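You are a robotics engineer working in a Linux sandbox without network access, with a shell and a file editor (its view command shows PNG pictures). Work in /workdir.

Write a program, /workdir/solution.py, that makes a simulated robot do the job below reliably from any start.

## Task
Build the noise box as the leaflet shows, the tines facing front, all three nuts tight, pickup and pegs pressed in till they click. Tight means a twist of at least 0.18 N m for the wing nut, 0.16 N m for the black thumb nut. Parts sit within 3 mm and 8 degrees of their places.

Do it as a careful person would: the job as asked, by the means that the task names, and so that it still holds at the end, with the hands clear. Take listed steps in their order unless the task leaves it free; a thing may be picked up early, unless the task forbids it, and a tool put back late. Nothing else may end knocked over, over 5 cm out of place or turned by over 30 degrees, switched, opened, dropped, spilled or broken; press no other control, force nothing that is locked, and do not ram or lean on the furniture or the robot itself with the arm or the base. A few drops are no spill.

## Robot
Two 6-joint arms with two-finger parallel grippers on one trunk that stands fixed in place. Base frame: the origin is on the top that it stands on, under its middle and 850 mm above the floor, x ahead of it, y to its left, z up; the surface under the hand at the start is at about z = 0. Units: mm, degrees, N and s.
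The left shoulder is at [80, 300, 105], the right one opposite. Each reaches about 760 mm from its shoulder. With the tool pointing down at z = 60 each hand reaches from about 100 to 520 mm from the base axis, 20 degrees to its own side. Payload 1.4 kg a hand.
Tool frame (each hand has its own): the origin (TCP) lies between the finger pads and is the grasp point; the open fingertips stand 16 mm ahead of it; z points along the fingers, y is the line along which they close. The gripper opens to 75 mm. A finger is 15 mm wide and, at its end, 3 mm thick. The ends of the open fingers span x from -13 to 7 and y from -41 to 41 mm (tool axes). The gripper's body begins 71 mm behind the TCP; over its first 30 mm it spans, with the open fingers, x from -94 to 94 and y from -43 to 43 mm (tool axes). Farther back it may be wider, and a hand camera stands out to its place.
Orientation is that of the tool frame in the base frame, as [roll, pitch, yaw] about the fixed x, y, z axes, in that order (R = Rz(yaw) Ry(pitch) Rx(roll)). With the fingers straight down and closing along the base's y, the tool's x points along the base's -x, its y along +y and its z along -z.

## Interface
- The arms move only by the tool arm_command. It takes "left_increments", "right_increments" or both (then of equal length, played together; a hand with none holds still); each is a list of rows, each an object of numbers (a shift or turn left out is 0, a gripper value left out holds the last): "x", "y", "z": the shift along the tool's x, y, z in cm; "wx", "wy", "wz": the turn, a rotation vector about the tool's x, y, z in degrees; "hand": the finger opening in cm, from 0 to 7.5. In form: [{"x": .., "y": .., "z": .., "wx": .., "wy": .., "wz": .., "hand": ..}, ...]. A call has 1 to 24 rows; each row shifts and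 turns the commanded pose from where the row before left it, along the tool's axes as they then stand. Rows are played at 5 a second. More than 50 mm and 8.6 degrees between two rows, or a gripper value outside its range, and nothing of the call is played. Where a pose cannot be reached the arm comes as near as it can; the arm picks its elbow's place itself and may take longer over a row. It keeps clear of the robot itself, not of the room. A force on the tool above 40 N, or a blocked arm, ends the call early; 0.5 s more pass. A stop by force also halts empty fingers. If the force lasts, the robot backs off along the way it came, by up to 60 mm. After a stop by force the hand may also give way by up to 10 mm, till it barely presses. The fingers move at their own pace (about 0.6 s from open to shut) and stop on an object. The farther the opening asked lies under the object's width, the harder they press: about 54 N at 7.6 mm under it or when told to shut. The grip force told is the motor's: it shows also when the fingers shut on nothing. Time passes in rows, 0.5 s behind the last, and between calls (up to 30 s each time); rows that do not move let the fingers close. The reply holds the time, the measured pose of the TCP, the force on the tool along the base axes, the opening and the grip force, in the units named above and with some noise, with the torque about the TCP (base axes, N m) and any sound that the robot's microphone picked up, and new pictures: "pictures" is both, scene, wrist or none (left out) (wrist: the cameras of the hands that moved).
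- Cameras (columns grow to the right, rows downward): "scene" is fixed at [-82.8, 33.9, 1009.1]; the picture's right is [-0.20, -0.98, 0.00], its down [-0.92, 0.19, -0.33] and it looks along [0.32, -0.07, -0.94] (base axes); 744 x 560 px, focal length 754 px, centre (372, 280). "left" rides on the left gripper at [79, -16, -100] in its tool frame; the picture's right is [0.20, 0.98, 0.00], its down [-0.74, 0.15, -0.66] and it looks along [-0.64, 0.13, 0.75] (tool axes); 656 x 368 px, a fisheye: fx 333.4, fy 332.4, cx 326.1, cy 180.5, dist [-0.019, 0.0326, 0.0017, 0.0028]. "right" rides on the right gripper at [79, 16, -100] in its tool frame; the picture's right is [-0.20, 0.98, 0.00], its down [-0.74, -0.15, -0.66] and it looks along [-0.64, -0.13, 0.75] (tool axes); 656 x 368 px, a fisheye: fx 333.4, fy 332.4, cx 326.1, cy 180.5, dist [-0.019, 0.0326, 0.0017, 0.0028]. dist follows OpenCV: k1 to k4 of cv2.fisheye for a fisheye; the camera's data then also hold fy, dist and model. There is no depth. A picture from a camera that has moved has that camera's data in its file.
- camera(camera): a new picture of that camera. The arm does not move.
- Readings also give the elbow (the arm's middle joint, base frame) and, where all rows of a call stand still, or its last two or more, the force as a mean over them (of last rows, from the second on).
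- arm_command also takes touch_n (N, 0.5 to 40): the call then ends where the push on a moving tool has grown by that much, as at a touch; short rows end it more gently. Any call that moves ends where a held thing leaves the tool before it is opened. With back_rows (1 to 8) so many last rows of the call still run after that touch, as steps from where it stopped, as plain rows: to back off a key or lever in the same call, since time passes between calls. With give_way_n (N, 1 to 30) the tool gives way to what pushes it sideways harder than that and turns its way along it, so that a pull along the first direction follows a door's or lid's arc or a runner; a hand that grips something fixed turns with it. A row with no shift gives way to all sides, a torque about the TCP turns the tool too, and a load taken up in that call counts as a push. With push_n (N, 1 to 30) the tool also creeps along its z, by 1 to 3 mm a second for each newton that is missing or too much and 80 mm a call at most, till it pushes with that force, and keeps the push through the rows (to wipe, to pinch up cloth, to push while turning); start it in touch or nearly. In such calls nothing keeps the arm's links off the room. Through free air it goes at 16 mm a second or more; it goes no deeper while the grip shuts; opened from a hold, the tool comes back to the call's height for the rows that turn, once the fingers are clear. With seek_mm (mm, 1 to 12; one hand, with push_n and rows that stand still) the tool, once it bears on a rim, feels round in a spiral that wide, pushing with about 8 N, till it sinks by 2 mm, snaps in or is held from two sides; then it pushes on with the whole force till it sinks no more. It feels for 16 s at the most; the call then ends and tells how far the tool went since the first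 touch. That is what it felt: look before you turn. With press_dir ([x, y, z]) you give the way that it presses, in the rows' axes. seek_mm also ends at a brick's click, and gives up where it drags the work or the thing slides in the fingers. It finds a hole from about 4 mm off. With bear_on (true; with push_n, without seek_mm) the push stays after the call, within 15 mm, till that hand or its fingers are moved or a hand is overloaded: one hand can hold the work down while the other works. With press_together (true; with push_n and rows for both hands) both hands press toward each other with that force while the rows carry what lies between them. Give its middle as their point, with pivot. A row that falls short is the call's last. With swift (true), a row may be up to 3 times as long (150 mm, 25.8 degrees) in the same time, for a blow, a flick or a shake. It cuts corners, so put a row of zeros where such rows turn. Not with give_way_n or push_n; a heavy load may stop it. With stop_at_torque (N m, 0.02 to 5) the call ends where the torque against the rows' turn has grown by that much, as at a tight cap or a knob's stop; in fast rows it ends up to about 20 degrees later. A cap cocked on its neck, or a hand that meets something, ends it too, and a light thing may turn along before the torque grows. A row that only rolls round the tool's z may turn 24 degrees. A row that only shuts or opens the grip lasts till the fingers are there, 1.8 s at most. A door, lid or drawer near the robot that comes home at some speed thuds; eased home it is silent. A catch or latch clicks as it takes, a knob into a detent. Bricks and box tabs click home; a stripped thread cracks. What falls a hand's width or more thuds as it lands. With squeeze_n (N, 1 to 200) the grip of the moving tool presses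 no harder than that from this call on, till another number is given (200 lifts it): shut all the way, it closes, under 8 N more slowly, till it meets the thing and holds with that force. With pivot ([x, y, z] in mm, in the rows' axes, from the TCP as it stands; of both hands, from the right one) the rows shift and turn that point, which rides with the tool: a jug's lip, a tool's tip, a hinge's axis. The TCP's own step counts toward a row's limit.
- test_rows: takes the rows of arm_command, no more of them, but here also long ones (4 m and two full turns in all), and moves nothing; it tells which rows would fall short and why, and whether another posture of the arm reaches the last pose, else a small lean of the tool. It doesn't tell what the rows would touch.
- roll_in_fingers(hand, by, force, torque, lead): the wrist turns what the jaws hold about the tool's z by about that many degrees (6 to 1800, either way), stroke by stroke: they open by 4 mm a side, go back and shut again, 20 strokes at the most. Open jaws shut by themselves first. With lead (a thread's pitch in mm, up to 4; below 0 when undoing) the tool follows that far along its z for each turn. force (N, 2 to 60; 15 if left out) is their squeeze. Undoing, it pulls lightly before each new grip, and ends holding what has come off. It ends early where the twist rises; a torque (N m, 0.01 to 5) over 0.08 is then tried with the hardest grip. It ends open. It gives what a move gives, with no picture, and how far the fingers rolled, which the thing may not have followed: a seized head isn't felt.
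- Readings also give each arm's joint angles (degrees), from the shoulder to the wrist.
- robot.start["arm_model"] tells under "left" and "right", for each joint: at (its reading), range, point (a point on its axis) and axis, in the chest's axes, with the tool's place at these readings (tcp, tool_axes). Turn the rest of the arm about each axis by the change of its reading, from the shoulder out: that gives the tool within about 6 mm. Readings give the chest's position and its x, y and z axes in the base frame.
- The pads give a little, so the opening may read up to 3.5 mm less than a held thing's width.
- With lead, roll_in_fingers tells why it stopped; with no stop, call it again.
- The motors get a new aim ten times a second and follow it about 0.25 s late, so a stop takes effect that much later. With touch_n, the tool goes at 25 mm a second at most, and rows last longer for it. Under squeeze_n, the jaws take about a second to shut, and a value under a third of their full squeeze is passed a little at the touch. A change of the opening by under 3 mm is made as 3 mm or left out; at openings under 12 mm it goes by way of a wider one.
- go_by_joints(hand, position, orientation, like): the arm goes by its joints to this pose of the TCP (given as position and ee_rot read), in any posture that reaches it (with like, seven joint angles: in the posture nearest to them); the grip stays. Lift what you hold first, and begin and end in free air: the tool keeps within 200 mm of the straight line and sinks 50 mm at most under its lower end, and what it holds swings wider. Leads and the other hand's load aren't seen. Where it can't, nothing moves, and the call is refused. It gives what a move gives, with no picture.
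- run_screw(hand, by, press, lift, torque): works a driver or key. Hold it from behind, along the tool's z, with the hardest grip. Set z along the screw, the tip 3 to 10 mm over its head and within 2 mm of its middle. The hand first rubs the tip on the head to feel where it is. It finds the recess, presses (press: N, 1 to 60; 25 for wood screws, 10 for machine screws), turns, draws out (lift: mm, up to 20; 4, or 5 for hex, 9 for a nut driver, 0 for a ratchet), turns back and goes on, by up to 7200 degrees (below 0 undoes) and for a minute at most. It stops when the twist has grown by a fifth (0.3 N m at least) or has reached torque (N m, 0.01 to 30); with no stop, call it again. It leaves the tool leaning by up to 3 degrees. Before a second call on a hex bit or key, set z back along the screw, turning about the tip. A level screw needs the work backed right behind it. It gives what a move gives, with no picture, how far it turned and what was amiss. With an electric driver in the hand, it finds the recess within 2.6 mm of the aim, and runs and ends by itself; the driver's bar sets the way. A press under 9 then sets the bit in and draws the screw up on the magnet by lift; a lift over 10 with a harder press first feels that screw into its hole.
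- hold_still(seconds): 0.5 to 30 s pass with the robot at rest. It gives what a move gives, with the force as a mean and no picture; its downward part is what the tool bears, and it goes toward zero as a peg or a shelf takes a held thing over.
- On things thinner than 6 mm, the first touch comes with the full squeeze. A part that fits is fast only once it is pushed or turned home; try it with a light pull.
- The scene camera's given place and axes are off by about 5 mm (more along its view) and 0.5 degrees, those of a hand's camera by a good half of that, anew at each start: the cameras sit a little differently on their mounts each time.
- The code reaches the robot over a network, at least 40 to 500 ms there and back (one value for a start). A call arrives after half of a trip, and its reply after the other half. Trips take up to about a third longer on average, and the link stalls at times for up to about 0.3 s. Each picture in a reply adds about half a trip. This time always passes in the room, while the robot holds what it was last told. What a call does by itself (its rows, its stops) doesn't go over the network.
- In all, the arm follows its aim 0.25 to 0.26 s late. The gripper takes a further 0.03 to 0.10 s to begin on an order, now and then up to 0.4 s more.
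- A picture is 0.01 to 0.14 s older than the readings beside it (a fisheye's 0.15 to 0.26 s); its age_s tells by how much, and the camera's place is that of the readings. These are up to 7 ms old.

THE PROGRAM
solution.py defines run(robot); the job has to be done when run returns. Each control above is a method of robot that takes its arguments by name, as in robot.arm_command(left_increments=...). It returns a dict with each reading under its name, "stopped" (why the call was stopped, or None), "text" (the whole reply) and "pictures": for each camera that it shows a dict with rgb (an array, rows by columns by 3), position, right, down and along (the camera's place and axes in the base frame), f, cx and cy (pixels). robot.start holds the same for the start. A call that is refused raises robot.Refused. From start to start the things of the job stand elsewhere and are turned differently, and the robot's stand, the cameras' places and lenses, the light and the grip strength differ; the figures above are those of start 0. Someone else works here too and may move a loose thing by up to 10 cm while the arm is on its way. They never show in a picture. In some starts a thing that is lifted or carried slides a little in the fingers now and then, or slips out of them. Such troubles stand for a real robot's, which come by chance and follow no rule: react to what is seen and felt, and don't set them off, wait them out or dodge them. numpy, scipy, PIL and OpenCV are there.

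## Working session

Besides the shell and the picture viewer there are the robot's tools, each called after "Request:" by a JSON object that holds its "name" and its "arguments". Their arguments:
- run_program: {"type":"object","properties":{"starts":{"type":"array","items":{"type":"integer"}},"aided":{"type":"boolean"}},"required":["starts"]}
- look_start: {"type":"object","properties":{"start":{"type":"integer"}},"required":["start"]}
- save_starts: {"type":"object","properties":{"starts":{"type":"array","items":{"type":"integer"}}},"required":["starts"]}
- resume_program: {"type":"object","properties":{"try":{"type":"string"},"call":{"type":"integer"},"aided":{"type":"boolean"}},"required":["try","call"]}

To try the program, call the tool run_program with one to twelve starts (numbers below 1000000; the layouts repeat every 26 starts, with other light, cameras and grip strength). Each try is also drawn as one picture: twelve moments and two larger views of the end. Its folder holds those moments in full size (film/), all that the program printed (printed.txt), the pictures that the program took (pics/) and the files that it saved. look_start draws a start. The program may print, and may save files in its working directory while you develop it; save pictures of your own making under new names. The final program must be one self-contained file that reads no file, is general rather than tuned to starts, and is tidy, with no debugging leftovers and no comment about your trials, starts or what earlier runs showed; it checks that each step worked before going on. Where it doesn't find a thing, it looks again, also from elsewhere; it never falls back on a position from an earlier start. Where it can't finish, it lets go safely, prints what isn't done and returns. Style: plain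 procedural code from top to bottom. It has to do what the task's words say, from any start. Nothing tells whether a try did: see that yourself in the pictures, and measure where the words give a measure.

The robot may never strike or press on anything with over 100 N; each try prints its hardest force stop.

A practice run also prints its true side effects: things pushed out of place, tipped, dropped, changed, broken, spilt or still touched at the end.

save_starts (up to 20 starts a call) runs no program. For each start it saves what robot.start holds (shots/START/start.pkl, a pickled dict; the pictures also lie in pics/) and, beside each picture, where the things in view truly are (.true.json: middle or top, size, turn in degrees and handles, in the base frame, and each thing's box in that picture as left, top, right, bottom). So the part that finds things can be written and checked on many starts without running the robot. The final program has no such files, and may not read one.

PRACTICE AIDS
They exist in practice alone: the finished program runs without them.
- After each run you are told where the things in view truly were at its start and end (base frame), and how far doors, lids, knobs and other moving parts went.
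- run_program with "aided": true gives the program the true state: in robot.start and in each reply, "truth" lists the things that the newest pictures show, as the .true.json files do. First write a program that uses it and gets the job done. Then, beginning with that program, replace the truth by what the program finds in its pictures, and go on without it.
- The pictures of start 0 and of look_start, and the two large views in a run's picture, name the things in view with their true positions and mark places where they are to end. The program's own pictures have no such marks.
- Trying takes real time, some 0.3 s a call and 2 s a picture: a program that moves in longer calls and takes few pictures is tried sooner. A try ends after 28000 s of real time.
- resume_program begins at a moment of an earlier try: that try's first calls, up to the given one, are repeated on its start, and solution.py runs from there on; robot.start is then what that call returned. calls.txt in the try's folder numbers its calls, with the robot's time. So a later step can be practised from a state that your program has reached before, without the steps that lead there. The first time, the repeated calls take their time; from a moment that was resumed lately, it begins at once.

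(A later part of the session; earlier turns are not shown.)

```bash
cd /workdir && cat src/f_motion.py src/g_planning.py
```

```text
# ---------------------------------------------------------------- moving

# The joints stick. A joint rests quietly when its aim lies REST from it; it trails its aim by DRAG while it moves;
# and a pulse of one row moves it by PULSE_GAIN times what the pulse has beyond its threshold.
REST = np.array([0, -0.08, -0.22, 0, 0, 0])
DRAG = np.array([0.55, 1.2, 1.1, 1.4, 1.15, 1.05])
THRESHOLD = np.array([0.24, 0.3, 0.7, 0.7, 0.52, 0.45])
PULSE_GAIN = np.array([0.33, 0.55, 0.48, 0.41, 0.34, 0.4])
STEP_GAIN = np.array([0.75, 0.87, 0.79, 0.56, 0.66, 0.57])
SCATTER = np.array([0.12, 0.18, 0.25, 0.14, 0.08, 0.12])


def resume(hand):
    """Sets the arm's aim to where the arm is, when it is not known after a call that ended early."""
    q, robot = np.clip(arms[hand]['q'] + REST, JOINT_LOW + 1, JOINT_HIGH - 1), session['robot']
    T = link_poses(hand, q)[-1]
    try:
        note(robot.go_by_joints(hand=hand, position=T[:3, 3].tolist(),
                                orientation=Rotation.from_matrix(T[:3, :3]).as_euler('xyz', degrees=True).tolist()))
        arms[hand]['aim'] = q
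    except robot.Refused:
        arms[hand]['aim'] = arms[hand]['q']


def play(hand, aims, opening=None, **options):
    """Sends the arm's aim through a list of joint angles, one row each. False if that was cut short."""
    rows, last = [], arms[hand]['aim']
    for aim in np.clip(aims, JOINT_LOW + 0.5, JOINT_HIGH - 0.5):
        step = untwist(inverse(link_poses(hand, last)[-1]) @ link_poses(hand, aim)[-1])
        parts = int(max(length(step[:3]) / 45, length(step[3:]) / 8)) + 1
        poses = [link_poses(hand, q)[-1] for q in np.linspace(last, aim, parts + 1)]
        for A, B in zip(poses, poses[1:]):
            step = untwist(inverse(A) @ B) / (10, 10, 10, 1, 1, 1)
            rows.append(dict(zip(('x', 'y', 'z', 'wx', 'wy', 'wz'), step.tolist())))
        last = aim
    if opening is not None:
        rows[0]['hand'] = float(np.clip(opening, 0, 75)) / 10
    for part in np.array_split(rows, np.ceil(len(rows) / 24)):
        reply = note(session['robot'].arm_command(**{hand + '_increments': list(part)}, **options))
        if reply['stopped'] or 'out of reach' in reply['text']:
            resume(hand)
            return False
    arms[hand]['aim'] = last
    return True


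def follow(hand, corners, speed=150, opening=None, **options):
    """Moves through a list of joint angles at an even pace (mm/s), leading each joint by its drag."""
    if not corners or any(q is None for q in corners):
        return False
    path = np.array([arms[hand]['q'], *corners])
    tips = np.array([link_poses(hand, q)[-1][:3, 3] for q in path])
    moves = np.diff(path, axis=0)
    spans = np.maximum(length(np.diff(tips, axis=0)), 4.5 * np.abs(moves).max(1)) + 1e-6
    marks = np.r_[0, np.cumsum(spans)]
    count = int(marks[-1] / (speed * 0.2)) + 3
    progress = np.cumsum(np.minimum(np.minimum(np.arange(count) + 1, np.arange(count, 0, -1)), 3))
    stops = progress / progress[-1] * marks[-1]
    aims = np.stack([np.interp(stops, marks, column) for column in path.T], 1) + REST
    ahead = np.stack([np.interp(stops, marks, column) - np.interp(stops - 25, marks, column) for column in path.T], 1)
    led = aims + DRAG * np.clip(ahead / 0.5, -1, 1)
    return play(hand, [*led, led[-1], led[-1], aims[-1], aims[-1]], opening, **options)


def glide(hand, T, speed=60):
    """Moves the tool straight to pose T."""
    A = true_tool(hand)
    step = gap(A, T)
    parts = int(max(length(step[:3]) / 15, length(step[3:]) / 10)) + 1
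    return follow(hand, [joints_for(hand, pose(twist(step * k / parts)[:3, :3] @ A[:3, :3], A[:3, 3] + step[:3] * k / parts))
                         for k in range(1, parts + 1)], speed)


def nudge(hand, wish):
    """Moves the joints by small amounts, with pulses, and learns from it how hard each one sticks."""
    arm = arms[hand]
    start, sign = arm['q'], np.sign(wish)
    wish = wish + np.where(sign == 0, 0, arm['slack'] + sign * BACKLASH)
    side = (sign > 0).astype(int), np.arange(6)
    threshold = THRESHOLD + arm['stick'][side]
    threshold[1] += 0.12 * abs(gravity_torques(hand, start)[1])
    pulse = sign * (threshold + (1 - STEP_GAIN) * np.minimum(np.abs(wish), 1.5)) / PULSE_GAIN
    aims, links = [start + REST], link_poses(hand, start)
    sinking = -jacobian(hand, links, links[6, :3, 3])[2] * wish
    for group in sorted(((1, 1, 0, 0, 1, 0), (0, 0, 1, 0, 0, 0), (0, 0, 0, 1, 0, 1)), key=sinking.dot):
        if (sign * group).any():
            aims += [aims[-1] + (wish + pulse) * group, aims[-1] + wish * group]
    play(hand, aims + aims[-1:])
    short = sign * (wish - (arm['q'] - start))
    arm['stick'][side] = np.clip(arm['stick'][side] + 0.5 * np.clip(short, -0.3, 0.3), -0.35, 0.6)


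def miss(hand, T, point):
    """How far a point of the tool, and the tool's turn, are from where they would be at pose T."""
    return gap(true_tool(hand) @ shift(*point), T @ shift(*point))


def size_of(error):
    return max(length(error[:2]), abs(error[2]), np.abs(error[3:]).max() / 1.5)


def settle(hand, T, tolerance, point=(0, 0, 0), tries=10):
    """Nudges the tool to pose T, till a point of it is within the tolerance (shifts and turns, base axes)."""
    for count in range(tries):
        error = miss(hand, T, point) / tolerance
        if size_of(error) < 1 + 0.06 * count:
            return True
        links = link_poses(hand, arms[hand]['q'])
        J = jacobian(hand, links, place(links[6], point)) / np.array(tolerance)[:, None]
        best, wish = np.inf, None
        for chosen in itertools.product((0, 1), repeat=6):
            K = J * chosen
            step = np.linalg.solve(K.T @ K + 0.01 * np.eye(6), K.T @ error)
            cost = np.sum((error - K @ step) ** 2) + np.sum((K * SCATTER) ** 2) * (0.6 if count else 0.2)
            if any(chosen) and cost < best:
                best, wish = cost, step
        if np.abs(wish).max() > 2.5:
            follow(hand, [arms[hand]['q'] + wish], 40)
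        else:
            nudge(hand, wish)
    return False


def shoulder_step(hand, q, depth):
    """The change of the joints that lowers the tool by that much, with the shoulder alone."""
    links = link_poses(hand, q)
    return np.array([0, -depth / jacobian(hand, links, links[6, :3, 3])[2, 1], 0, 0, 0, 0])


def dip(hand, depth):
    """Lowers the tool slowly on a sure track: all joints but the shoulder stay stuck."""
    start, step = arms[hand]['q'] + REST, shoulder_step(hand, arms[hand]['q'], depth)
    lead = np.sign(step) * 0.8
    return play(hand, [start + lead + step * share for share in (*np.linspace(0, 1, int(abs(depth) / 2) + 2), 1, 1)])


def set_fingers(hand, opening, **options):
    play(hand, [arms[hand]['aim']] * 3, opening, **options)
    return arms[hand]['opening']


# ---------------------------------------------------------------- planning

PARKED = np.array([0.0, -25, 80, 75, 90, 0])


def tool_pose(tips, heading, tilt):
    """The pose with the fingertips at a point, the camera facing one way and the fingers leaning that way."""
    return shift(0, 0, abs(tilt) / 10) @ pose(rz(heading) @ ry(180 - tilt), tips) @ inverse(TIPS)


def azimuth_of(hand, point):
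    return np.degrees(np.arctan2(point[1] - 300 * SIDE[hand], point[0] - 60))


def hand_balls(hand, opening):
    """Balls (x, y, z, radius) in the tool's frame that cover the fingers, the gripper's body and the camera."""
    balls = []
    for z in np.linspace(16, -68, 15):
        thickness = np.interp(-z, (-16, 11, 55), (3, 7.4, 26))
        back = np.interp(-z, (-16, 6, 71), (-5, -24, -85))
        balls += [(x, side * (opening / 2 + y), z, 0) for x in np.linspace(back, 7.4, int((7.4 - back) / 7) + 2)
                  for y in (0, thickness) for side in (1, -1)]
    balls += [(x, y, -86, 16) for x in range(-80, 0, 17) for y in range(-40, 41, 20)]
    balls += [(-44, 0, z, 40) for z in (-115, -150, -185)] + [(x, -12 * SIDE[hand], -128, 24) for x in (10, 35, 60)]
    return np.array(balls + [(84, -18 * SIDE[hand], -105, 18)], float)


def load_balls(name, T):
    points = SHAPES[name]['points']
    points = place(T, points[SHAPES[name]['rank'] < 120 / len(points)])
    return np.c_[points, np.zeros(len(points))]


def arm_balls(links):
    """Balls along the upper arm (the first six), the forearm and the wrist."""
    joints = links[1:5, :3, 3]
    points = np.vstack([np.linspace(a, b, count) for a, b, count in zip(joints, joints[1:], (6, 7, 2))])
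    return np.c_[points, np.repeat([38.0, 45.0], (6, 9))]


def base_balls(hand, links):
    """Balls that cover an arm's foot and shoulder, with the margin that the robot keeps from them."""
    foot = np.array([(0, 0, 50, 45), (12, 75, 39, 34), (12, -75, 39, 34), (5, 86, -2, 32), (5, -86, -2, 32)])
    return np.vstack([foot + (60, 300 * SIDE[hand], 0, 0), np.r_[place(links[0], (23, 0, 102)), 43],
                      np.r_[place(links[1], (0, 0, 40)), 43]])


def obstacles(hand, name=None, tips=None):
    """What an arm has to keep off: solids as (planes, lowest corner, highest corner), and the balls of the other arm.

    Leaves out a part, and all that lies lower than the fingertips or right between them."""
    solids = []
    for shape, T in [(SHAPES[other], T) for other, T in layout().items() if other != name] + [(ROOM, np.eye(4))]:
        for corners, planes in zip(shape['solids'], shape['planes']):
            corners, planes = place(T, corners), planes @ inverse(T)
            if tips is None or (corners[:, 2].max() > tips[2] and not hidden([planes], tips, tips[None] - (0, 0, 9), 1)):
                solids.append((planes, corners.min(0), corners.max(0)))
    other = 'left' if hand == 'right' else 'right'
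    links = link_poses(other, arms[other]['q'] if tips is None else PARKED)
    body = hand_balls(other, 75)[::-3]
    return solids, np.vstack([arm_balls(links), np.c_[place(links[6], body[:, :3]), body[:, 3] + 8]]) + (0, 0, 0, 15)


def clearance(hand, q, balls, around, most=40.0):
    """The least room between the obstacles and the arm at readings q, with these balls on its tool."""
    solids, other_arm = around
    links = link_poses(hand, q)
    own_arm = arm_balls(links)
    on_tool = np.c_[place(true_tool(hand, q), balls[:, :3]), balls[:, 3]]
    every = np.vstack([on_tool, own_arm[2:]])
    centres, radii = every[:, :3], every[:, 3]
    low, high = (centres - radii[:, None]).min(0) - most, (centres + radii[:, None]).max(0) + most
    room = most
    for planes, first, last in solids:
        if (first < high).all() and (last > low).all():
            outside = length(np.maximum(np.maximum(first - centres, centres - last), 0)) - radii
            near = outside < room
            if near.any():
                beyond = (centres[near] @ planes[:, :3].T + planes[:, 3]).max(1) - radii[near]
                room = min(room, np.where(beyond < 0, beyond, np.maximum(beyond, outside[near])).min())
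    as_read = np.c_[place(links[6], balls[:, :3]), balls[:, 3]]
    for mine, theirs in ((every, other_arm), (as_read, np.vstack([own_arm[:6], base_balls(hand, links)]))):
        room = min(room, (cdist(mine[:, :3], theirs[:, :3]) - mine[:, 3:] - theirs[:, 3]).min())
    return room


def raised(hand, T, height):
    """Joint angles for the tool that much over pose T, with the fingers leaning outward as far as that needs."""
    azimuth = azimuth_of(hand, T[:3, 3])
    for lean in range(0, 61, 4):
        q = joints_for(hand, pose(rz(azimuth) @ ry(-lean) @ rz(-azimuth) @ T[:3, :3], T[:3, 3] + (0, 0, height)))
        if q is not None:
            return q
    return None


def carried_balls(hand):
    load = arms[hand]['load']
    balls = hand_balls(hand, arms[hand]['opening'])
    return np.vstack([balls, load_balls(load['name'], load['pose'])]) if load else balls


def route(hand, goal):
    """The corners of a roomy and short way to the joint angles of the goal; None if there is none."""
    start, balls, around = arms[hand]['q'], carried_balls(hand), obstacles(hand)
    least = min(clearance(hand, start, balls, around), clearance(hand, goal, balls, around), 12) - 3
    leave, arrive = ([q] + [raised(hand, true_tool(hand, q), height) for height in (35, 80, 140)] for q in (start, goal))
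    drawn_in = [np.r_[q[0], PARKED[1:5], q[5]] for q in (start, goal)]
    nodes = [q for q in leave + drawn_in + arrive[::-1] if q is not None]
    best = [(0.0, [])]
    for k, end in enumerate(nodes[1:], 1):
        choices = [(np.inf, [])]
        for (cost, corners), begin_at in zip(best, nodes[:k]):
            span = 5 * np.abs(end - begin_at).max()
            steps = np.linspace(begin_at, end, int(span / 22) + 2)
            cost += span + 20
            for q in steps[1:]:
                if cost >= min(choices, key=lambda choice: choice[0])[0]:
                    break
                room = min(clearance(hand, q, balls, around), place(true_tool(hand, q), balls[:, :3])[:, 2].min() + 10)
                cost += np.inf if room < least else (40 - room) ** 2 * 0.006 * span / (len(steps) - 1)
            choices.append((cost, corners + [end]))
        best.append(min(choices, key=lambda choice: choice[0]))
    return best[-1][1] if np.isfinite(best[-1][0]) else None


def travel(hand, goal, opening=None):
    return goal is not None and follow(hand, route(hand, goal), 150, opening)


def site_cost(hand, T, balls, around, rise, roll=0):
    """How awkward it is to come straight down on pose T from that much over it."""
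    path = [joints_for(hand, shift(0, 0, height) @ T) for height in (-4, 0, rise / 2, rise)]
    if any(q is None for q in path):
        return np.inf
    room = min(clearance(hand, q, balls, around, 20) for q in path[1:])
    if room < 1:
        return np.inf
    return 150 / room + ((path[0][5] - roll * SIDE[hand]) / 60) ** 2 + max(length(T[:2, 3] - (60, 300 * SIDE[hand])) - 380, 0) / 40


def open_width(name):
    return min(GRIPS[name][1] + 22, 75)


def seat_pose(name, height=0):
    return landmark('box') @ shift(*SEATS[name]) @ shift(0, 0, height)


def entry_height(name):
    """How high over its seat a part is when it meets its bolt or hole."""
    x, y, z = SEATS[name]
    return {STUDS[0][1]: STUD_TIP, POST[1]: POST_TIP}.get(y, 0) - z


def times_tried(hand, T):
    """How often a grip much like this one has come to nothing on the present part."""
    return sum(side == hand and length(gap(T, other)[3:]) < 20 for side, other in session['tried'])


def plan_grip(name):
    """The best hand for a part, the tool's pose in the part's frame, and how the part is turned on its seat."""
    tips, width = GRIPS[name]
    anyhow = range(0, 360, 15)
    headings = {'bridge': (0, 180), 'comb': (0, 180)}.get(name, (0, 180) if 'wing' in name else anyhow)
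    best = (np.inf, None)
    for hand in SIDE:
        at_pick, at_seat = (obstacles(hand, name, place(T, tips)) for T in (things[name], seat_pose(name)))
        wide, narrow = hand_balls(hand, open_width(name)), hand_balls(hand, width + 10)
        for tilt in (0, 8, -8, 16, -16, 24, -24, 32, -32, 40, -40):
            lean_cost = (tilt / 8) ** 2 * 0.7
            if lean_cost + 15 > best[0]:
                break
            picks = {h: things[name] @ tool_pose(tips, h, tilt) for h in headings}
            picks = {h: site_cost(hand, T, wide, at_pick, 25) + 20 * times_tried(hand, T) for h, T in picks.items()}
            if min(picks.values()) == np.inf:
                continue
            seats = {h: site_cost(hand, seat_pose(name) @ tool_pose(tips, h, tilt), narrow, at_seat, entry_height(name) + 12,
                                  90 if 'nut' in name else 0)
                     for h in (headings if name in ('bridge', 'comb') else anyhow)}
            for a, b in itertools.product(picks, seats):
                cost = picks[a] + seats[b] + lean_cost
                if cost < best[0] and (a == b or name != 'comb'):
                    best = (cost, {'hand': hand, 'grip': tool_pose(tips, a, tilt), 'turn': b - a})
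    return best[1]


def viewpoints(hand, target):
    """Joint angles from which a hand's camera has a free view of a point, the handiest first."""
    balls, around, views = hand_balls(hand, 75), obstacles(hand), []
    for heading, tilt, distance in itertools.product(range(0, 360, 30), (-15, 0, 15, 30), (220, 280, 340)):
        R = rz(heading) @ ry(180 - tilt)
        T = pose(R, target - R @ place(camera_seat(hand), np.array([0, -0.25, 0.97]) * distance))
        q = joints_for(hand, T) if T[2, 3] > 90 else None
        if q is not None and abs(q[5]) < 105 and clearance(hand, q, balls, around) > 20:
            eye = (T @ camera_seat(hand))[:3, 3]
            if not hidden([solid[0] for solid in around[0]], eye, (target + 0.15 * (eye - target))[None], 0):
                views.append((abs(tilt) / 15 + abs(q[5]) / 60 + abs(distance - 270) / 50, q))
    return [q for _, q in sorted(views, key=lambda view: view[0])]
```

```bash
cd /workdir && cat src/h_finding.py src/i_seeing.py
```

```text
# ---------------------------------------------------------------- finding things

def camera_pose(picture):
    return session['scene'] if picture['camera'] == 'scene' else true_camera(picture['camera'])


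def in_the_way(picture, name):
    """The shapes that may hide a thing in a picture, with their poses in the camera's frame."""
    view, hand = inverse(camera_pose(picture)), picture['camera']
    blockers = [(SHAPES[other], view @ T) for other, T in layout().items() if other != name]
    if hand in SIDE:
        seat, load = inverse(camera_seat(hand)), arms[hand]['load']
        blockers.append((gripper_shape(arms[hand]['opening']), seat))
        if load and load['name'] != name:
            blockers.append((SHAPES[load['name']], seat @ load['pose']))
    return blockers


def developed(picture, camera):
    """Prepares a picture, with the table's tint in it; where too little of the table shows, the last one holds."""
    picture = dict(prepare(picture), camera=camera)
    points = place(inverse(camera_pose(picture)), list(itertools.product(range(80, 450, 12), range(-380, 300, 12), [0])))
    points = points[in_frame(picture, project(picture, points)) & (points[:, 2] > 0)]
    for shape, X in in_the_way(picture, None):
        points = points[~hidden(shape['planes'], inverse(X)[:3, 3], place(inverse(X), points), 3)]
    tints = picture['tints'][tuple(project(picture, points).astype(int).T[::-1])]
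    tints = tints[length(tints[:, :2] - GREY[:2]) < 0.15]
    if len(tints) > 60:
        session['table', camera] = np.median(tints, 0)
    return dict(picture, table=session.get(('table', camera), GREY))


def snap(camera):
    return developed(session['robot'].camera(camera=camera)['pictures'][camera], camera)


def merit(picture, name, found):
    """How well a fitted shape agrees with a picture, by its edges and its colours, from 0 to 2."""
    edge = found['edge']
    if found['share'] == 0:
        return 0.0
    return found['share'] + contrast(paint(picture, PAINTS[name]), edge['pixels'][None], edge, 2.5)[0]


def sight(picture, name, T, span, turn):
    """Looks for a thing within a span and a turn from pose T. Gives its pose, its merit and how much of it shows."""
    shape, mask, view = SHAPES[name], paint(picture, PAINTS[name]), inverse(camera_pose(picture))
    pixel, size = length(place(view, T[:3, 3])) / picture['f'], length(shape['points'][:, :2] @ T[:2, :2].T).max()
    blockers, grid = in_the_way(picture, name), np.inf
    while grid > 1.5 * pixel:
        grid = max(span / 9, 1.5 * pixel)
        step = min(np.degrees(2.5 * grid / size), 20)
        turns = np.arange(-int(turn / step), int(turn / step) + 1) * step
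        starts = [view @ pose(rz(angle) @ T[:3, :3], T[:3, 3]) for angle in turns]
        T = inverse(view) @ scan(picture, shape, starts, view[:3, :2].T, span, blockers if len(starts) < 8 else (), mask)
        span, turn = 2 * grid, min(turn, step)
    axes = block_diag(T[:3, :3], T[:3, :3]).T * (3, 3, 2.5, 0.5, 0.5, 3 if turn else 0.1)
    found = fit(picture, shape, view @ T, axes @ axes.T, blockers, (4, 2.5, 2))
    middle = shape['solids'][0].mean(0)
    seen = inverse(view) @ found['pose']
    eye, direction = inverse(view)[:3, 3], place(seen, middle) - inverse(view)[:3, 3]
    T = pose(rz(gap(T, seen)[5]) @ T[:3, :3], T[:3, 3])
    T[:3, 3] += eye + direction * (place(T, middle)[2] - eye[2]) / direction[2] - place(T, middle)
    return T, merit(picture, name, found), found['edge']['shown']


def blobs(picture, colour):
    """The patches of a colour in a picture: their directions in the base frame, and their solid angles."""
    mask = cv2.morphologyEx((paint(picture, (colour,)) > 0.5).astype(np.uint8), cv2.MORPH_OPEN, np.ones((2, 2)))
    _, _, stats, middles = cv2.connectedComponentsWithStats(mask)
    return zip(rays(picture, middles[1:]) @ camera_pose(picture)[:3, :3].T, stats[1:, 4] / picture['f'] ** 2)


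def on_box(point, margin=0):
    return 'box' in layout() and (np.abs(place(inverse(landmark('box')), point)[:2]) < np.add((130, 80), margin)).all()


def candidates(picture, name):
    """Poses, on the table or on the box, at which a thing would cover a patch of its colour."""
    camera, corners, poses = camera_pose(picture), SHAPES[name]['solids'][0], []
    taken = [T[:3, 3] for other, T in layout().items() if other not in (name, 'box') and name not in ('box', 'stand')]
    for (direction, solid_angle), ground, rest in itertools.product(blobs(picture, PAINTS[name][0]), (0, BOX_TOP), RESTS[name]):
        middle = place(rest, corners.mean(0))
        spot = camera[:3, 3] + direction * (ground + middle[2] - camera[2, 3]) / min(direction[2], -0.2)
        if direction[2] < -0.2 and 20 < spot[0] < 640 and -450 < spot[1] < 350 and (ground > 0) == (name in SEATS and on_box(spot)):
            T = shift(*(spot - middle)) @ rest
            area = cv2.contourArea(cv2.convexHull(project(picture, place(inverse(camera) @ T, corners)).astype(np.float32)))
            if 0.25 < solid_angle * picture['f'] ** 2 / (area + 1) < (3.5 if 'wing' in name else 1.6) and area > 20:
                poses += [T] if all(length(other - T[:3, 3]) > 12 for other in taken) else []
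    return poses


def best_sighting(picture, name):
    """The pose at which a picture most likely shows a thing, and its merit."""
    size, best = length(SHAPES[name]['points'][:, :2]).max(), (None, 0)
    for T in candidates(picture, name):
        if outline(picture, SHAPES[name], inverse(camera_pose(picture)) @ T, in_the_way(picture, name))['shown'] > 0.3:
            T, worth, shown = sight(picture, name, T, 3 + 0.4 * size, PERIODS.get(name, 0) / 2)
            if worth > best[1] and shown > (0.4 if name == 'box' else 0.65):
                best = T, worth
    return best


def find_box(picture):
    """Takes note of the box, with its sockets and bolts the right way round; tells whether it shows."""
    T, worth = best_sighting(picture, 'box')
    if worth > 0.8:
        both = [sight(picture, 'box', T @ pose(rz(turn)), 4, 1) for turn in (0, 180)]
        set_landmark('box', max(both, key=lambda found: found[1] - 0.03 * found[0][1, 0])[0], (9, 9, 0.01, 1.5))
    return worth > 0.8


def find_leaflet(picture):
    """The leaflet leans against the wall ahead."""
    found = [sight(picture, 'leaflet', pose(rz(-90), (500, y, 0)), 80, 5) for y in (-150, 0, 150)]
    things['leaflet'] = max(found, key=lambda found: found[1])[0]


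def alike(name, T):
    """Of the poses in which a thing looks as it does at T, the one that is turned least from the one known."""
    if name not in things or T[2, 2] < 0.9 or things[name][2, 2] < 0.9:
        return T
    turn = yaw_of(T) - yaw_of(things[name])
    return T @ pose(rz(wrap(turn, PERIODS.get(name, 1e-3)) - turn))


def note_stand(picture, T):
    """Takes note of the stand and its pegs, whose heads tell which way round it is."""
    def heads_seen(S):
        heads = {name: place(inverse(camera_pose(picture)) @ S, (*STAND_HOLES[name], PEG_LENGTHS[name] - 2)) for name in racked}
        return sum(sample(paint(picture, PAINTS[name][:1]), project(picture, head[None, None]))[0, 0]
                   for name, head in heads.items() if 'peg' in name)
    lead = heads_seen(T) - heads_seen(T @ pose(rz(180)))
    if abs(lead) > 1.5 or 'stand' in things:
        things['stand'] = T @ pose(rz(180)) if lead < -1.5 else T
        things.update({name: things['stand'] @ shift(*STAND_HOLES[name], 6) for name in racked})


def on_axis(name, T):
    """Whether a part at pose T is right over its seat, or on it."""
    return name in SEATS and length(T[:2, 3] - seat_pose(name)[:2, 3]) < 5


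def loose_things():
    held = [arm['load']['name'] for arm in arms.values() if arm['load']]
    return [name for name in ('stand', *SEATS) if name not in (*mounted, *racked, *held)
            and not (name in things and on_axis(name, things[name]))]


def notice(picture):
    """Takes note of the leaflet and of the loose things that a hand's picture shows."""
    T, worth, shown = sight(picture, 'leaflet', things['leaflet'], 30, 3)
    if worth > 1.3 and shown > 0.3:
        things['leaflet'] = T
    for name in sorted(loose_things(), key=lambda name: name in things):
        T, worth = best_sighting(picture, name)
        if worth > 1.4:
            far = length(T[:3, 3] - camera_pose(picture)[:3, 3]) > 380
            if far and name in things and length(T[:3, 3] - things[name][:3, 3]) < 25:
                continue
            if name == 'stand':
                note_stand(picture, alike(name, T))
            else:
                things[name] = alike(name, T)


# ---------------------------------------------------------------- measuring with the hands' cameras

def convinces(picture, name, found):
    if name == 'box':
        return found['share'] > 0.6
    return found['share'] > 0.65 or found['share'] > 0.45 and merit(picture, name, found) > (0.55 if 'spring' in name else 0.9)


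def see_fingers(picture):
    """Learns from the fingers' edges how the camera sits on the hand."""
    hand = picture['camera']
    shape, seat = finger_edges(arms[hand]['opening']), SLOT[hand][10:16]

    def predict(mean):
        return inverse(camera_seat(hand, mean))
    X, H = slopes(predict, belief['mean'], seat)
    X = scan(picture, shape, [shift(0, 0, depth) @ X for depth in (-8, -4, 0, 4, 8)], X[:3, :2].T, 6)
    found = fit(picture, shape, X, H @ belief['cov'] @ H.T + np.diag([1, 1, 1, 0.1, 0.1, 0.1]) ** 2)
    if found['share'] > 0.6:
        learn(predict, seat, found)
    return found['share'] > 0.6


def see(picture, name):
    """Finds the box, or the part that is the landmark, near where it is expected, and learns from it.

    Tells whether it is there; None if too little of it would show."""
    hand, slot = picture['camera'], 'box' if name == 'box' else 'part'
    shape, blockers, indices = SHAPES[name], in_the_way(picture, name), np.r_[SLOT[hand], SLOT[slot]]

    def predict(mean):
        return inverse(true_camera(hand, mean)) @ landmark(slot, mean)
    X, H = slopes(predict, belief['mean'], indices)
    doubt = H @ belief['cov'] @ H.T
    spread, reaches = np.sqrt(np.diag(doubt)), (6, 4, 2.5, 2)
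    if len(outline(picture, shape, X, blockers)['points']) < (150 if slot == 'box' else 20):
        return None
    if spread[:3].max() > 1.5 or slot == 'part':
        turns = np.arange(-2, 3) * spread[5] if spread[5] > 1 else [0]
        depths = (0, -15, 15) if spread[2] > 6 and slot == 'box' else [0]
        X = scan(picture, shape, [X @ pose(rz(turn), (0, 0, z)) for turn in turns for z in depths],
                 true_camera(hand)[:2, :3], min(3 * spread[:2].max() + 3, 60), blockers, paint(picture, PAINTS[name]))
        reaches = (12, 9) + reaches if spread[:3].max() > 3 and slot == 'box' else reaches
    found = fit(picture, shape, X, 4 * doubt + np.diag([0.5, 0.5, 0.5, 0.2, 0.2, 0.2]) ** 2, blockers, reaches)
    if not convinces(picture, name, found):
        return False
    error = np.diag((0.1, 0.1, 0.15, 0.05, 0.05, 0.05) if slot == 'box' else (0.15, 0.15, 0.15, 3, 3, 0.5)) ** 2
    if slot == 'part':
        depth = inverse(X)[:3, 3] * 0.15 / length(shape['points'] - shape['points'].mean(0)).mean()
        error[:3, :3] += np.outer(depth, depth)
    found['information'] = np.linalg.solve(np.eye(6) + found['information'] @ error, found['information'])
    learn(predict, indices, found)
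    return True


def box_may_slide(spread):
    k = SLOT['box']
    belief['cov'][k, k] += (spread ** 2, spread ** 2, 0, (spread / 3) ** 2)


def see_box(picture):
    """Keeps track of the box, also if it has slid."""
    seen, cov = see(picture, 'box'), belief['cov'].copy()
    for spread in (3, 12):
        if seen is False:
            box_may_slide(spread)
            seen = see(picture, 'box')
    if not seen:
        belief['cov'] = cov
    return seen


def see_load(picture, spread):
    """Finds the held part anew. It is off by this spread (tool axes, at the fingertips), or more if it has slid."""
    load, seat = arms[picture['camera']]['load'], camera_seat(picture['camera'])
    name, tips = load['name'], inverse(load['pose']) @ TIPS
    shape, blockers, X = SHAPES[name], in_the_way(picture, name), inverse(seat) @ load['pose']
    A = np.array([untwist(tips @ twist(0.01 * axis) @ inverse(tips)) / 0.01 for axis in np.eye(6)]).T
    found = fit(picture, shape, X, A @ np.diag(np.square(spread)) @ A.T, blockers)
    if found['share'] < 0.8 * load['share'] or np.abs(untwist(inverse(X @ tips) @ found['pose'] @ tips) / spread).max() > 5:
        starts = [X @ tips @ pose(ry(turn)) @ inverse(tips) for turn in range(-24, 25, 3)]
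        start = scan(picture, shape, starts, seat[[0, 2], :3], 8, blockers, paint(picture, PAINTS[name]))
        slid = fit(picture, shape, start, A @ np.diag([1.5, 0.3, 1.5, 1, 4, 1]) ** 2 @ A.T, blockers)
        found = slid if slid['share'] > found['share'] + 0.02 else found
    if not convinces(picture, name, found):
        return False
    load.update(pose=seat @ found['pose'], share=found['share'])
    return True


def see_mounted(picture, name, height, turn):
    """Finds a part on its bolt or in its hole anew; it may be off by that height and turn."""
    box, shape, blockers = inverse(camera_pose(picture)) @ landmark('box'), SHAPES[name], in_the_way(picture, name)
    turns = np.arange(-int(turn / 4), int(turn / 4) + 1) * 4
    starts = [box @ mounted[name] @ pose(rz(angle), (0, 0, z)) for angle in turns for z in range(-height, height + 1)]
    start = scan(picture, shape, starts, box[:3, :2].T, 0, blockers, paint(picture, PAINTS[name]))
    doubt = np.diag([0.2, 0.2, 1, 0.4, 0.4, min(turn, 3) + 0.01]) ** 2
    found = max((fit(picture, shape, X, doubt, blockers, (4, 2.5, 2)) for X in (box @ mounted[name], start)),
                key=lambda found: merit(picture, name, found))
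    if not convinces(picture, name, found):
        return False
    mounted[name] = upright_on_seat(name, inverse(box) @ found['pose'])
    return True


def upright_on_seat(name, X):
    return pose(rz(yaw_of(X)), (*SEATS[name][:2], X[2, 3]))
```

```bash
cd /workdir && cat src/j_steps.py src/k_run.py
```

```text
# ---------------------------------------------------------------- looking around

LOOKOUTS = ((400, -290, 0), (200, -290, 0), (400, -90, 0), (100, -130, 0), (420, 100, 0), (250, 230, 0), (100, 120, 0))


def need(done, complaint):
    if not done:
        raise RuntimeError(complaint)


def park(hand):
    if np.abs(arms[hand]['q'] - PARKED).max() > 5:
        need(travel(hand, PARKED), f'the {hand} arm found no way to its rest')


def make_room(hand):
    park('left' if hand == 'right' else 'right')
    resume(hand)


def look_toward(target, choice=0):
    """A picture of a point from a free hand; a later choice is from another side. None if there is no such view."""
    for hand in sorted(SIDE, key=lambda hand: -SIDE[hand] * target[1]):
        if not arms[hand]['load']:
            make_room(hand)
            views = viewpoints(hand, np.array(target, float))
            if views and travel(hand, views[choice * len(views) // 3], 75):
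                return snap(hand)
    return None


def calibrate(hand):
    """Shows the fingers and the box to a hand's camera from several places."""
    side, seen = SIDE[hand], 0
    for x, y, z, turn in ((-40, 30, 170, 0), (-90, 0, 150, 45), (-10, 50, 130, -45), (-70, 40, 115, 0)):
        tips = place(landmark('box'), (x * side, y, z))
        if travel(hand, raised(hand, tool_pose(tips, azimuth_of(hand, tips) + turn * side, 0), 0)):
            for opening in () if seen else (50, 75):
                set_fingers(hand, opening)
                see_fingers(snap(hand))
            picture = snap(hand)
            seen += bool(see(picture, 'box'))
            if seen > 1:
                notice(picture)
    need(seen > 1, f'the {hand} camera does not find the box')
    park(hand)


def search_box():
    for choice in range(3):
        if choice == 0 and find_box(snap('scene')):
            return
        picture = look_toward((250, 0, BOX_TOP), choice)
        if picture and find_box(picture):
            return
    need(False, 'the box is not found')


def search(name):
    """Looks for a thing: where it was last, where the scene camera suspects it, and all over the table."""
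    last = things.pop(name, session.get(('lost', name)))
    for choice in range(2):
        hint = best_sighting(snap('scene'), name)[0]
        for target in [T[:3, 3] for T in (last, hint) if T is not None] + list(LOOKOUTS):
            picture = look_toward(target, choice)
            if picture:
                see_box(picture)
                notice(picture)
            if name in things:
                return
        for hand in SIDE:
            park(hand)
    need(False, f'the {name} is not found')


def survey():
    """Finds everything, and learns where the hands truly are."""
    picture = developed(session['robot'].start['pictures']['scene'], 'scene')
    find_leaflet(picture)
    box_seen = find_box(picture)
    for hand in SIDE:
        resume(hand)
        back_off(hand)
        park(hand)
    if not box_seen:
        search_box()
    box_as_given = landmark('box')
    for hand in SIDE:
        calibrate(hand)
    if box_seen:
        session['scene'] = landmark('box') @ inverse(box_as_given) @ session['scene']
    for name in loose_things():
        if name not in things:
            search(name)


# ---------------------------------------------------------------- taking a part

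def back_off(hand):
    follow(hand, [raised(hand, true_tool(hand), 15), raised(hand, true_tool(hand), 45)], 80)


def look_at_part(picture, name):
    seen = see(picture, name)
    things[name] = landmark('part')
    return seen


def hover_over(name):
    """Brings the best hand over a part, following it if it has been moved; gives the plan for its grip."""
    for _ in range(5):
        if name not in things:
            search(name)
        plan, expected = plan_grip(name), things[name]
        need(plan, f'there is no room to take the {name}')
        hand = plan['hand']
        make_room(hand)
        session['trying'] = hand, expected @ plan['grip']
        need(travel(hand, raised(hand, expected @ plan['grip'], 55), open_width(name)), f'there is no way to the {name}')
        picture = snap(hand)
        see_box(picture)
        notice(picture)
        moved = gap(expected, things[name])
        if length(moved[:3]) < 12 and length(moved[3:]) < 12:
            set_landmark('part', things[name], (3, 3, 2, 3 if name in PERIODS else 0.01))
            if look_at_part(picture, name):
                return plan
            search('stand' if name in racked else name)
    need(False, f'the {name} is not seen clearly')


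def take(name):
    """Shuts the fingers on a part; gives the hand."""
    plan = hover_over(name)
    hand, grip = plan['hand'], plan['grip']

    def look():
        picture = snap(hand)
        see_box(picture)
        need(look_at_part(picture, name), f'the {name} is no longer in its place')
    need(follow(hand, [joints_for(hand, shift(0, 0, 22) @ things[name] @ grip)], 80), f'the way to the {name} is blocked')
    look()
    need(glide(hand, shift(0, 0, 2) @ things[name] @ grip), f'the way to the {name} is blocked')
    for _ in range(3):
        look()
        if size_of(miss(hand, things[name] @ grip, TIPS[:3, 3]) / GRASP) < 1.3:
            break
        settle(hand, things[name] @ grip, GRASP, TIPS[:3, 3], 6)
    need(size_of(miss(hand, things[name] @ grip, TIPS[:3, 3]) / GRASP) < 3, f'the fingers do not get round the {name}')
    need(abs(set_fingers(hand, 0) + 1.2 - GRIPS[name][1]) < 3, f'the fingers missed the {name}')
    see_box(snap(hand))
    origin = things.pop(name)
    racked.discard(name)
    offset = untwist(inverse(true_tool(hand) @ TIPS) @ origin @ grip @ TIPS) * (1, 0, 1, 0, 1, 0)
    arms[hand]['load'] = {'name': name, 'pose': TIPS @ twist(offset) @ inverse(grip @ TIPS), 'turn': plan['turn'],
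                          'origin': origin, 'taken at': arms[hand]['q'], 'share': 0.8, 'clicks': session['clicks']}
    return hand


def holds(hand):
    return arms[hand]['opening'] > 2


def look_at_load(hand, spread=(0.2, 0.1, 0.1, 0.2, 0.4, 0.2)):
    name = arms[hand]['load']['name']
    need(holds(hand), f'the {name} has slipped out')
    picture = snap(hand)
    box_seen = see_box(picture)
    need(see_load(picture, spread), f'the {name} is not seen in the fingers')
    return box_seen


def lift(hand):
    """Raises the held part clear of the ground, or of its bolt."""
    name, height = arms[hand]['load']['name'], 24
    if on_axis(name, true_tool(hand) @ arms[hand]['load']['pose']):
        height = max(entry_height(name) + 14 - off_seat(hand)[1], 5)
    glide(hand, shift(0, 0, height) @ true_tool(hand))


# ---------------------------------------------------------------- fitting a part

GRASP = np.array([0.8, 0.8, 0.8, 1.3, 1.3, 1.6])
FINE = np.array([0.4, 0.4, 1.0, 1.2, 1.2, 1.2])


def tool_over_seat(hand, height):
    load = arms[hand]['load']
    return seat_pose(load['name'], height) @ pose(rz(load['turn'])) @ inverse(load['pose'])


def load_in_box(hand):
    return inverse(landmark('box')) @ true_tool(hand) @ arms[hand]['load']['pose']


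def off_seat(hand):
    """How far the held part is beside its seat, and how far over it."""
    name = arms[hand]['load']['name']
    hole = (0, 0, CROWNS.get(name, 0))
    offset = place(load_in_box(hand), hole) - hole - SEATS[name]
    return length(offset[:2]), offset[2]


def look_at_seat(hand):
    need(look_at_load(hand), 'the box is not seen')


def line_up(hand, entry, height, slack, aside):
    """Holds the part that high over its entry, where a dip will bring it onto it."""
    load = arms[hand]['load']
    tolerance = slack * FINE * (1, 1, 1, 1, 1, 0.6 if load['name'] in ('bridge', 'comb') else 4)
    for count in range(5):
        q = joints_for(hand, tool_over_seat(hand, entry - 1.5) @ shift(*aside, 0))
        need(q is not None, f'the place of the {load["name"]} is out of reach')
        T, hole = true_tool(hand, q - shoulder_step(hand, q, height + 1.5)), place(load['pose'], (0, 0, CROWNS.get(load['name'], 0)))
        if size_of(miss(hand, T, hole) / tolerance) < 1.2 + 0.1 * count:
            return
        settle(hand, T, tolerance, hole, 8)
        look_at_seat(hand)


def thread_on(hand):
    """Brings the held part onto its bolt or into its hole."""
    name = arms[hand]['load']['name']
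    crown = CROWNS.get(name, 0)
    entry = entry_height(name) - crown
    need(travel(hand, joints_for(hand, tool_over_seat(hand, entry + crown + 12))), f'the {name} did not get to its place')
    look_at_seat(hand)
    if crown:
        glide(hand, tool_over_seat(hand, entry + 10), 30)
        look_at_seat(hand)
    for aside in ((0, 0), (0, 0), (0.9, 0), (-0.9, 0), (0, 0.9), (0, -0.9)):
        line_up(hand, entry, 7, 3, aside)
        line_up(hand, entry, 4, 1, aside)
        dip(hand, off_seat(hand)[1] - entry + 10)
        box_may_slide(0.3)
        look_at_seat(hand)
        beside, over = off_seat(hand)
        if beside < 1.8 and over < entry - (1.8 if 'nut' in name else 3.5):
            return
        dip(hand, over - entry - 7)
        look_at_seat(hand)
    need(False, f'the {name} does not go on')


def let_go(hand, opening):
    name = arms[hand]['load']['name']
    mounted[name], arms[hand]['load'] = upright_on_seat(name, load_in_box(hand)), None
    set_fingers(hand, opening)


def look_at_mounted(hand, name, height, turn):
    picture = snap(hand)
    box_may_slide(0.5)
    see_box(picture)
    return see_mounted(picture, name, height, turn if name in PERIODS else 0)


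def is_down(name):
    return mounted[name][2, 3] < SEATS[name][2] + 3.5


def press_home(hand):
    """Pushes the held part straight down, harder and harder, till it clicks."""
    load = arms[hand]['load']
    for force in (12, 20, 30, 30):
        if session['clicks'] == load['clicks']:
            down = -link_poses(hand, arms[hand]['q'])[-1][2, :3]
            note(session['robot'].arm_command(**{hand + '_increments': [{'z': 0.0}] * 12}, push_n=force, press_dir=down.tolist()))
    resume(hand)
    need(session['clicks'] > load['clicks'], f'the {load["name"]} does not click')
    clicked.add(load['name'])


def set_down(hand):
    """Lowers the held part along its bolt or into its hole, and leaves it on its seat."""
    name = arms[hand]['load']['name']
    for depth in (3, 7, 12):
        glide(hand, tool_over_seat(hand, -depth), 30)
        box_may_slide(1)
        look_at_seat(hand)
        if off_seat(hand)[1] < (5 if name in PRESSED else 2):
            break
    if name in PRESSED:
        press_home(hand)
    let_go(hand, min(GRIPS[name][1] + 12, 75))
    back_off(hand)
    need(look_at_mounted(hand, name, 5, 3), f'the {name} is not seen on its seat')
    need(is_down(name), f'the {name} is not down on its seat')


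# ---------------------------------------------------------------- screwing a nut down

def swing(hand, T, name, angles, rise=0):
    """Joint angles for the tool at pose T, turned about a nut's bolt by each angle, as far as the arm gets."""
    axis, path = seat_pose(name), []
    for angle in angles:
        q = joints_for(hand, axis @ pose(rz(angle), (0, 0, rise)) @ inverse(axis) @ T)
        if q is None or abs(q[5]) > 110 or (path and abs(q[5] - path[-1][5]) > 30):
            break
        path.append(q)
    return path


def twist_of(hand):
    return session['reply'][hand + '_wrist_torque'][2]


def turn_nut(hand, name):
    """Turns the gripped nut as far as the wrist goes, or till it is tight. Gives the angle and whether it is tight."""
    start, tight = true_tool(hand), False
    if not (follow(hand, swing(hand, start, name, range(-6, -200, -6), -6), 200, stop_at_torque=0.12) and twist_of(hand) < 0.2):
        for q in swing(hand, true_tool(hand), name, range(-6, -200, -6), -8):
            play(hand, [q + REST] * 3)
            tight = twist_of(hand) > (0.42 if 'wing' in name else 0.34)
            if tight or not holds(hand):
                break
    return (yaw_of(start) - yaw_of(true_tool(hand)) + 30) % 360 - 30, tight


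def nut_grip(name, heading):
    return landmark('box') @ mounted[name] @ tool_pose(GRIPS[name][0], heading, 0)


def nut_opening(name):
    return 48 if 'wing' in name else 40


def grip_nut_anew(hand, name):
    """Takes the nut with the hand and from the side that leave the longest stroke; gives that hand."""
    _, side, heading = max((len(swing(side, nut_grip(name, heading), name, range(0, -200, -10))) + 3 * (side == hand), side, heading)
                           for side in SIDE for heading in ((0, 180) if 'wing' in name else range(0, 360, 20)))
    back = swing(side, nut_grip(name, heading), name, range(0, -200, -10), 3)
    need(back, f'the {name} is out of reach')
    apart = [np.abs(q - arms[side]['q']).max() for q in back]
    if min(apart) < 25:
        follow(side, back[np.argmin(apart)::-1], 200)
    else:
        back_off(hand)
        make_room(side)
        need(travel(side, raised(side, nut_grip(name, heading), 30), nut_opening(name)), f'there is no way to the {name}')
        look_at_mounted(side, name, 2, 12)
        glide(side, shift(0, 0, 3) @ nut_grip(name, heading))
    need(look_at_mounted(side, name, 2, 12) or look_at_mounted(side, name, 6, 90), f'the {name} is not seen on its bolt')
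    settle(side, nut_grip(name, heading), (1, 1, 1, 1.5, 1.5, 4), TIPS[:3, 3], 6)
    need(abs(set_fingers(side, 0) + 1.2 - GRIPS[name][1]) < 3, f'the fingers missed the {name}')
    return side


def start_nut(hand):
    """Gives the held nut its first turn on the bolt, and leaves it there."""
    name = arms[hand]['load']['name']
    turn_nut(hand, name)
    let_go(hand, nut_opening(name))


def screw_down(hand, name):
    """Screws a nut down on its bolt, stroke by stroke, till it is tight."""
    for _ in range(2 * int(entry_height(name)) + 12):
        hand = grip_nut_anew(hand, name)
        angle, tight = turn_nut(hand, name)
        set_fingers(hand, nut_opening(name))
        mounted[name] = mounted[name] @ pose(rz(-angle), (0, 0, -angle / 360))
        if tight:
            back_off(hand)
            need(look_at_mounted(hand, name, 2, 40), f'the {name} is not seen on its seat')
            need(is_down(name), f'the {name} binds before it is down')
            return
    need(False, f'the {name} does not get tight')


# ---------------------------------------------------------------- the job

def check_seat(name):
    """Looks whether a part that is in no hand is on its seat, and if so, how far down."""
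    mounted.setdefault(name, shift(*SEATS[name]))
    for choice in range(2):
        picture = look_toward(seat_pose(name)[:3, 3], choice)
        if picture and see_box(picture) and see_mounted(picture, name, 8, 90 if 'wing' in name else 0):
            if not ('nut' in name or name in clicked or (name not in PRESSED and is_down(name))):
                things[name] = landmark('box') @ mounted.pop(name)
            return
    if name not in clicked:
        session['lost', name] = landmark('box') @ mounted.pop(name)


def mount(name):
    """Puts a part in its place, from whatever state an earlier attempt has left."""
    hand = next((hand for hand in SIDE if arms[hand]['load']), None)
    if hand is None and name not in things:
        check_seat(name)
    if name not in mounted:
        if hand is None:
            hand = take(name)
            lift(hand)
        look_at_load(hand, (0.7, 0.3, 0.3, 0.5, 1, 0.5))
        thread_on(hand)
        (start_nut if 'nut' in name else set_down)(hand)
    if 'nut' in name:
        screw_down(hand or 'right', name)


def put_back(hand):
    """Sets the held part down where it was taken."""
    load = arms[hand]['load']
    T = true_tool(hand, load['taken at'])
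    if not on_axis(load['name'], load['origin']) and travel(hand, raised(hand, T, 24)):
        glide(hand, T, 30)
        settle(hand, T, GRASP, TIPS[:3, 3], 4)
        things[load['name']] = load['origin']
    arms[hand]['load'] = None


def recover(name, keep):
    """Brings the hands into the open after a failed step; a part that is still held may be kept."""
    for hand, arm in arms.items():
        resume(hand)
        if arm['load'] and not holds(hand):
            session['lost', name], arm['load'] = true_tool(hand) @ arm['load']['pose'], None
        if arm['load']:
            lift(hand)
        if arm['load'] and not keep:
            put_back(hand)
        if not arm['load'] and np.abs(arm['q'] - PARKED).max() > 5:
            set_fingers(hand, max(arm['opening'], GRIPS[name][1] + 12 if name in GRIPS else 75))
            back_off(hand)
            travel(hand, PARKED)
    if 'trying' in session and not any(arm['load'] for arm in arms.values()):
        session['tried'].append(session.pop('trying'))


def attempt(name):
    """Does a step, with several attempts; tells whether it is done."""
    session['tried'] = []
    for count in range(8):
        try:
            if count:
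                recover(name, keep=count % 2)
            survey() if name == 'survey' else mount(name)
            return True
        except (RuntimeError, session['robot'].Refused) as trouble:
            print(f'{name}: {trouble}')
    recover(name, keep=False)
    return False


def run(robot):
    begin(robot)
    steps = ['survey', *SEATS]
    while steps and attempt(steps[0]):
        steps.pop(0)
    for hand in SIDE:
        travel(hand, PARKED)
    print('Not done: ' + ', '.join(steps) if steps else 'The noise box is built.')
```

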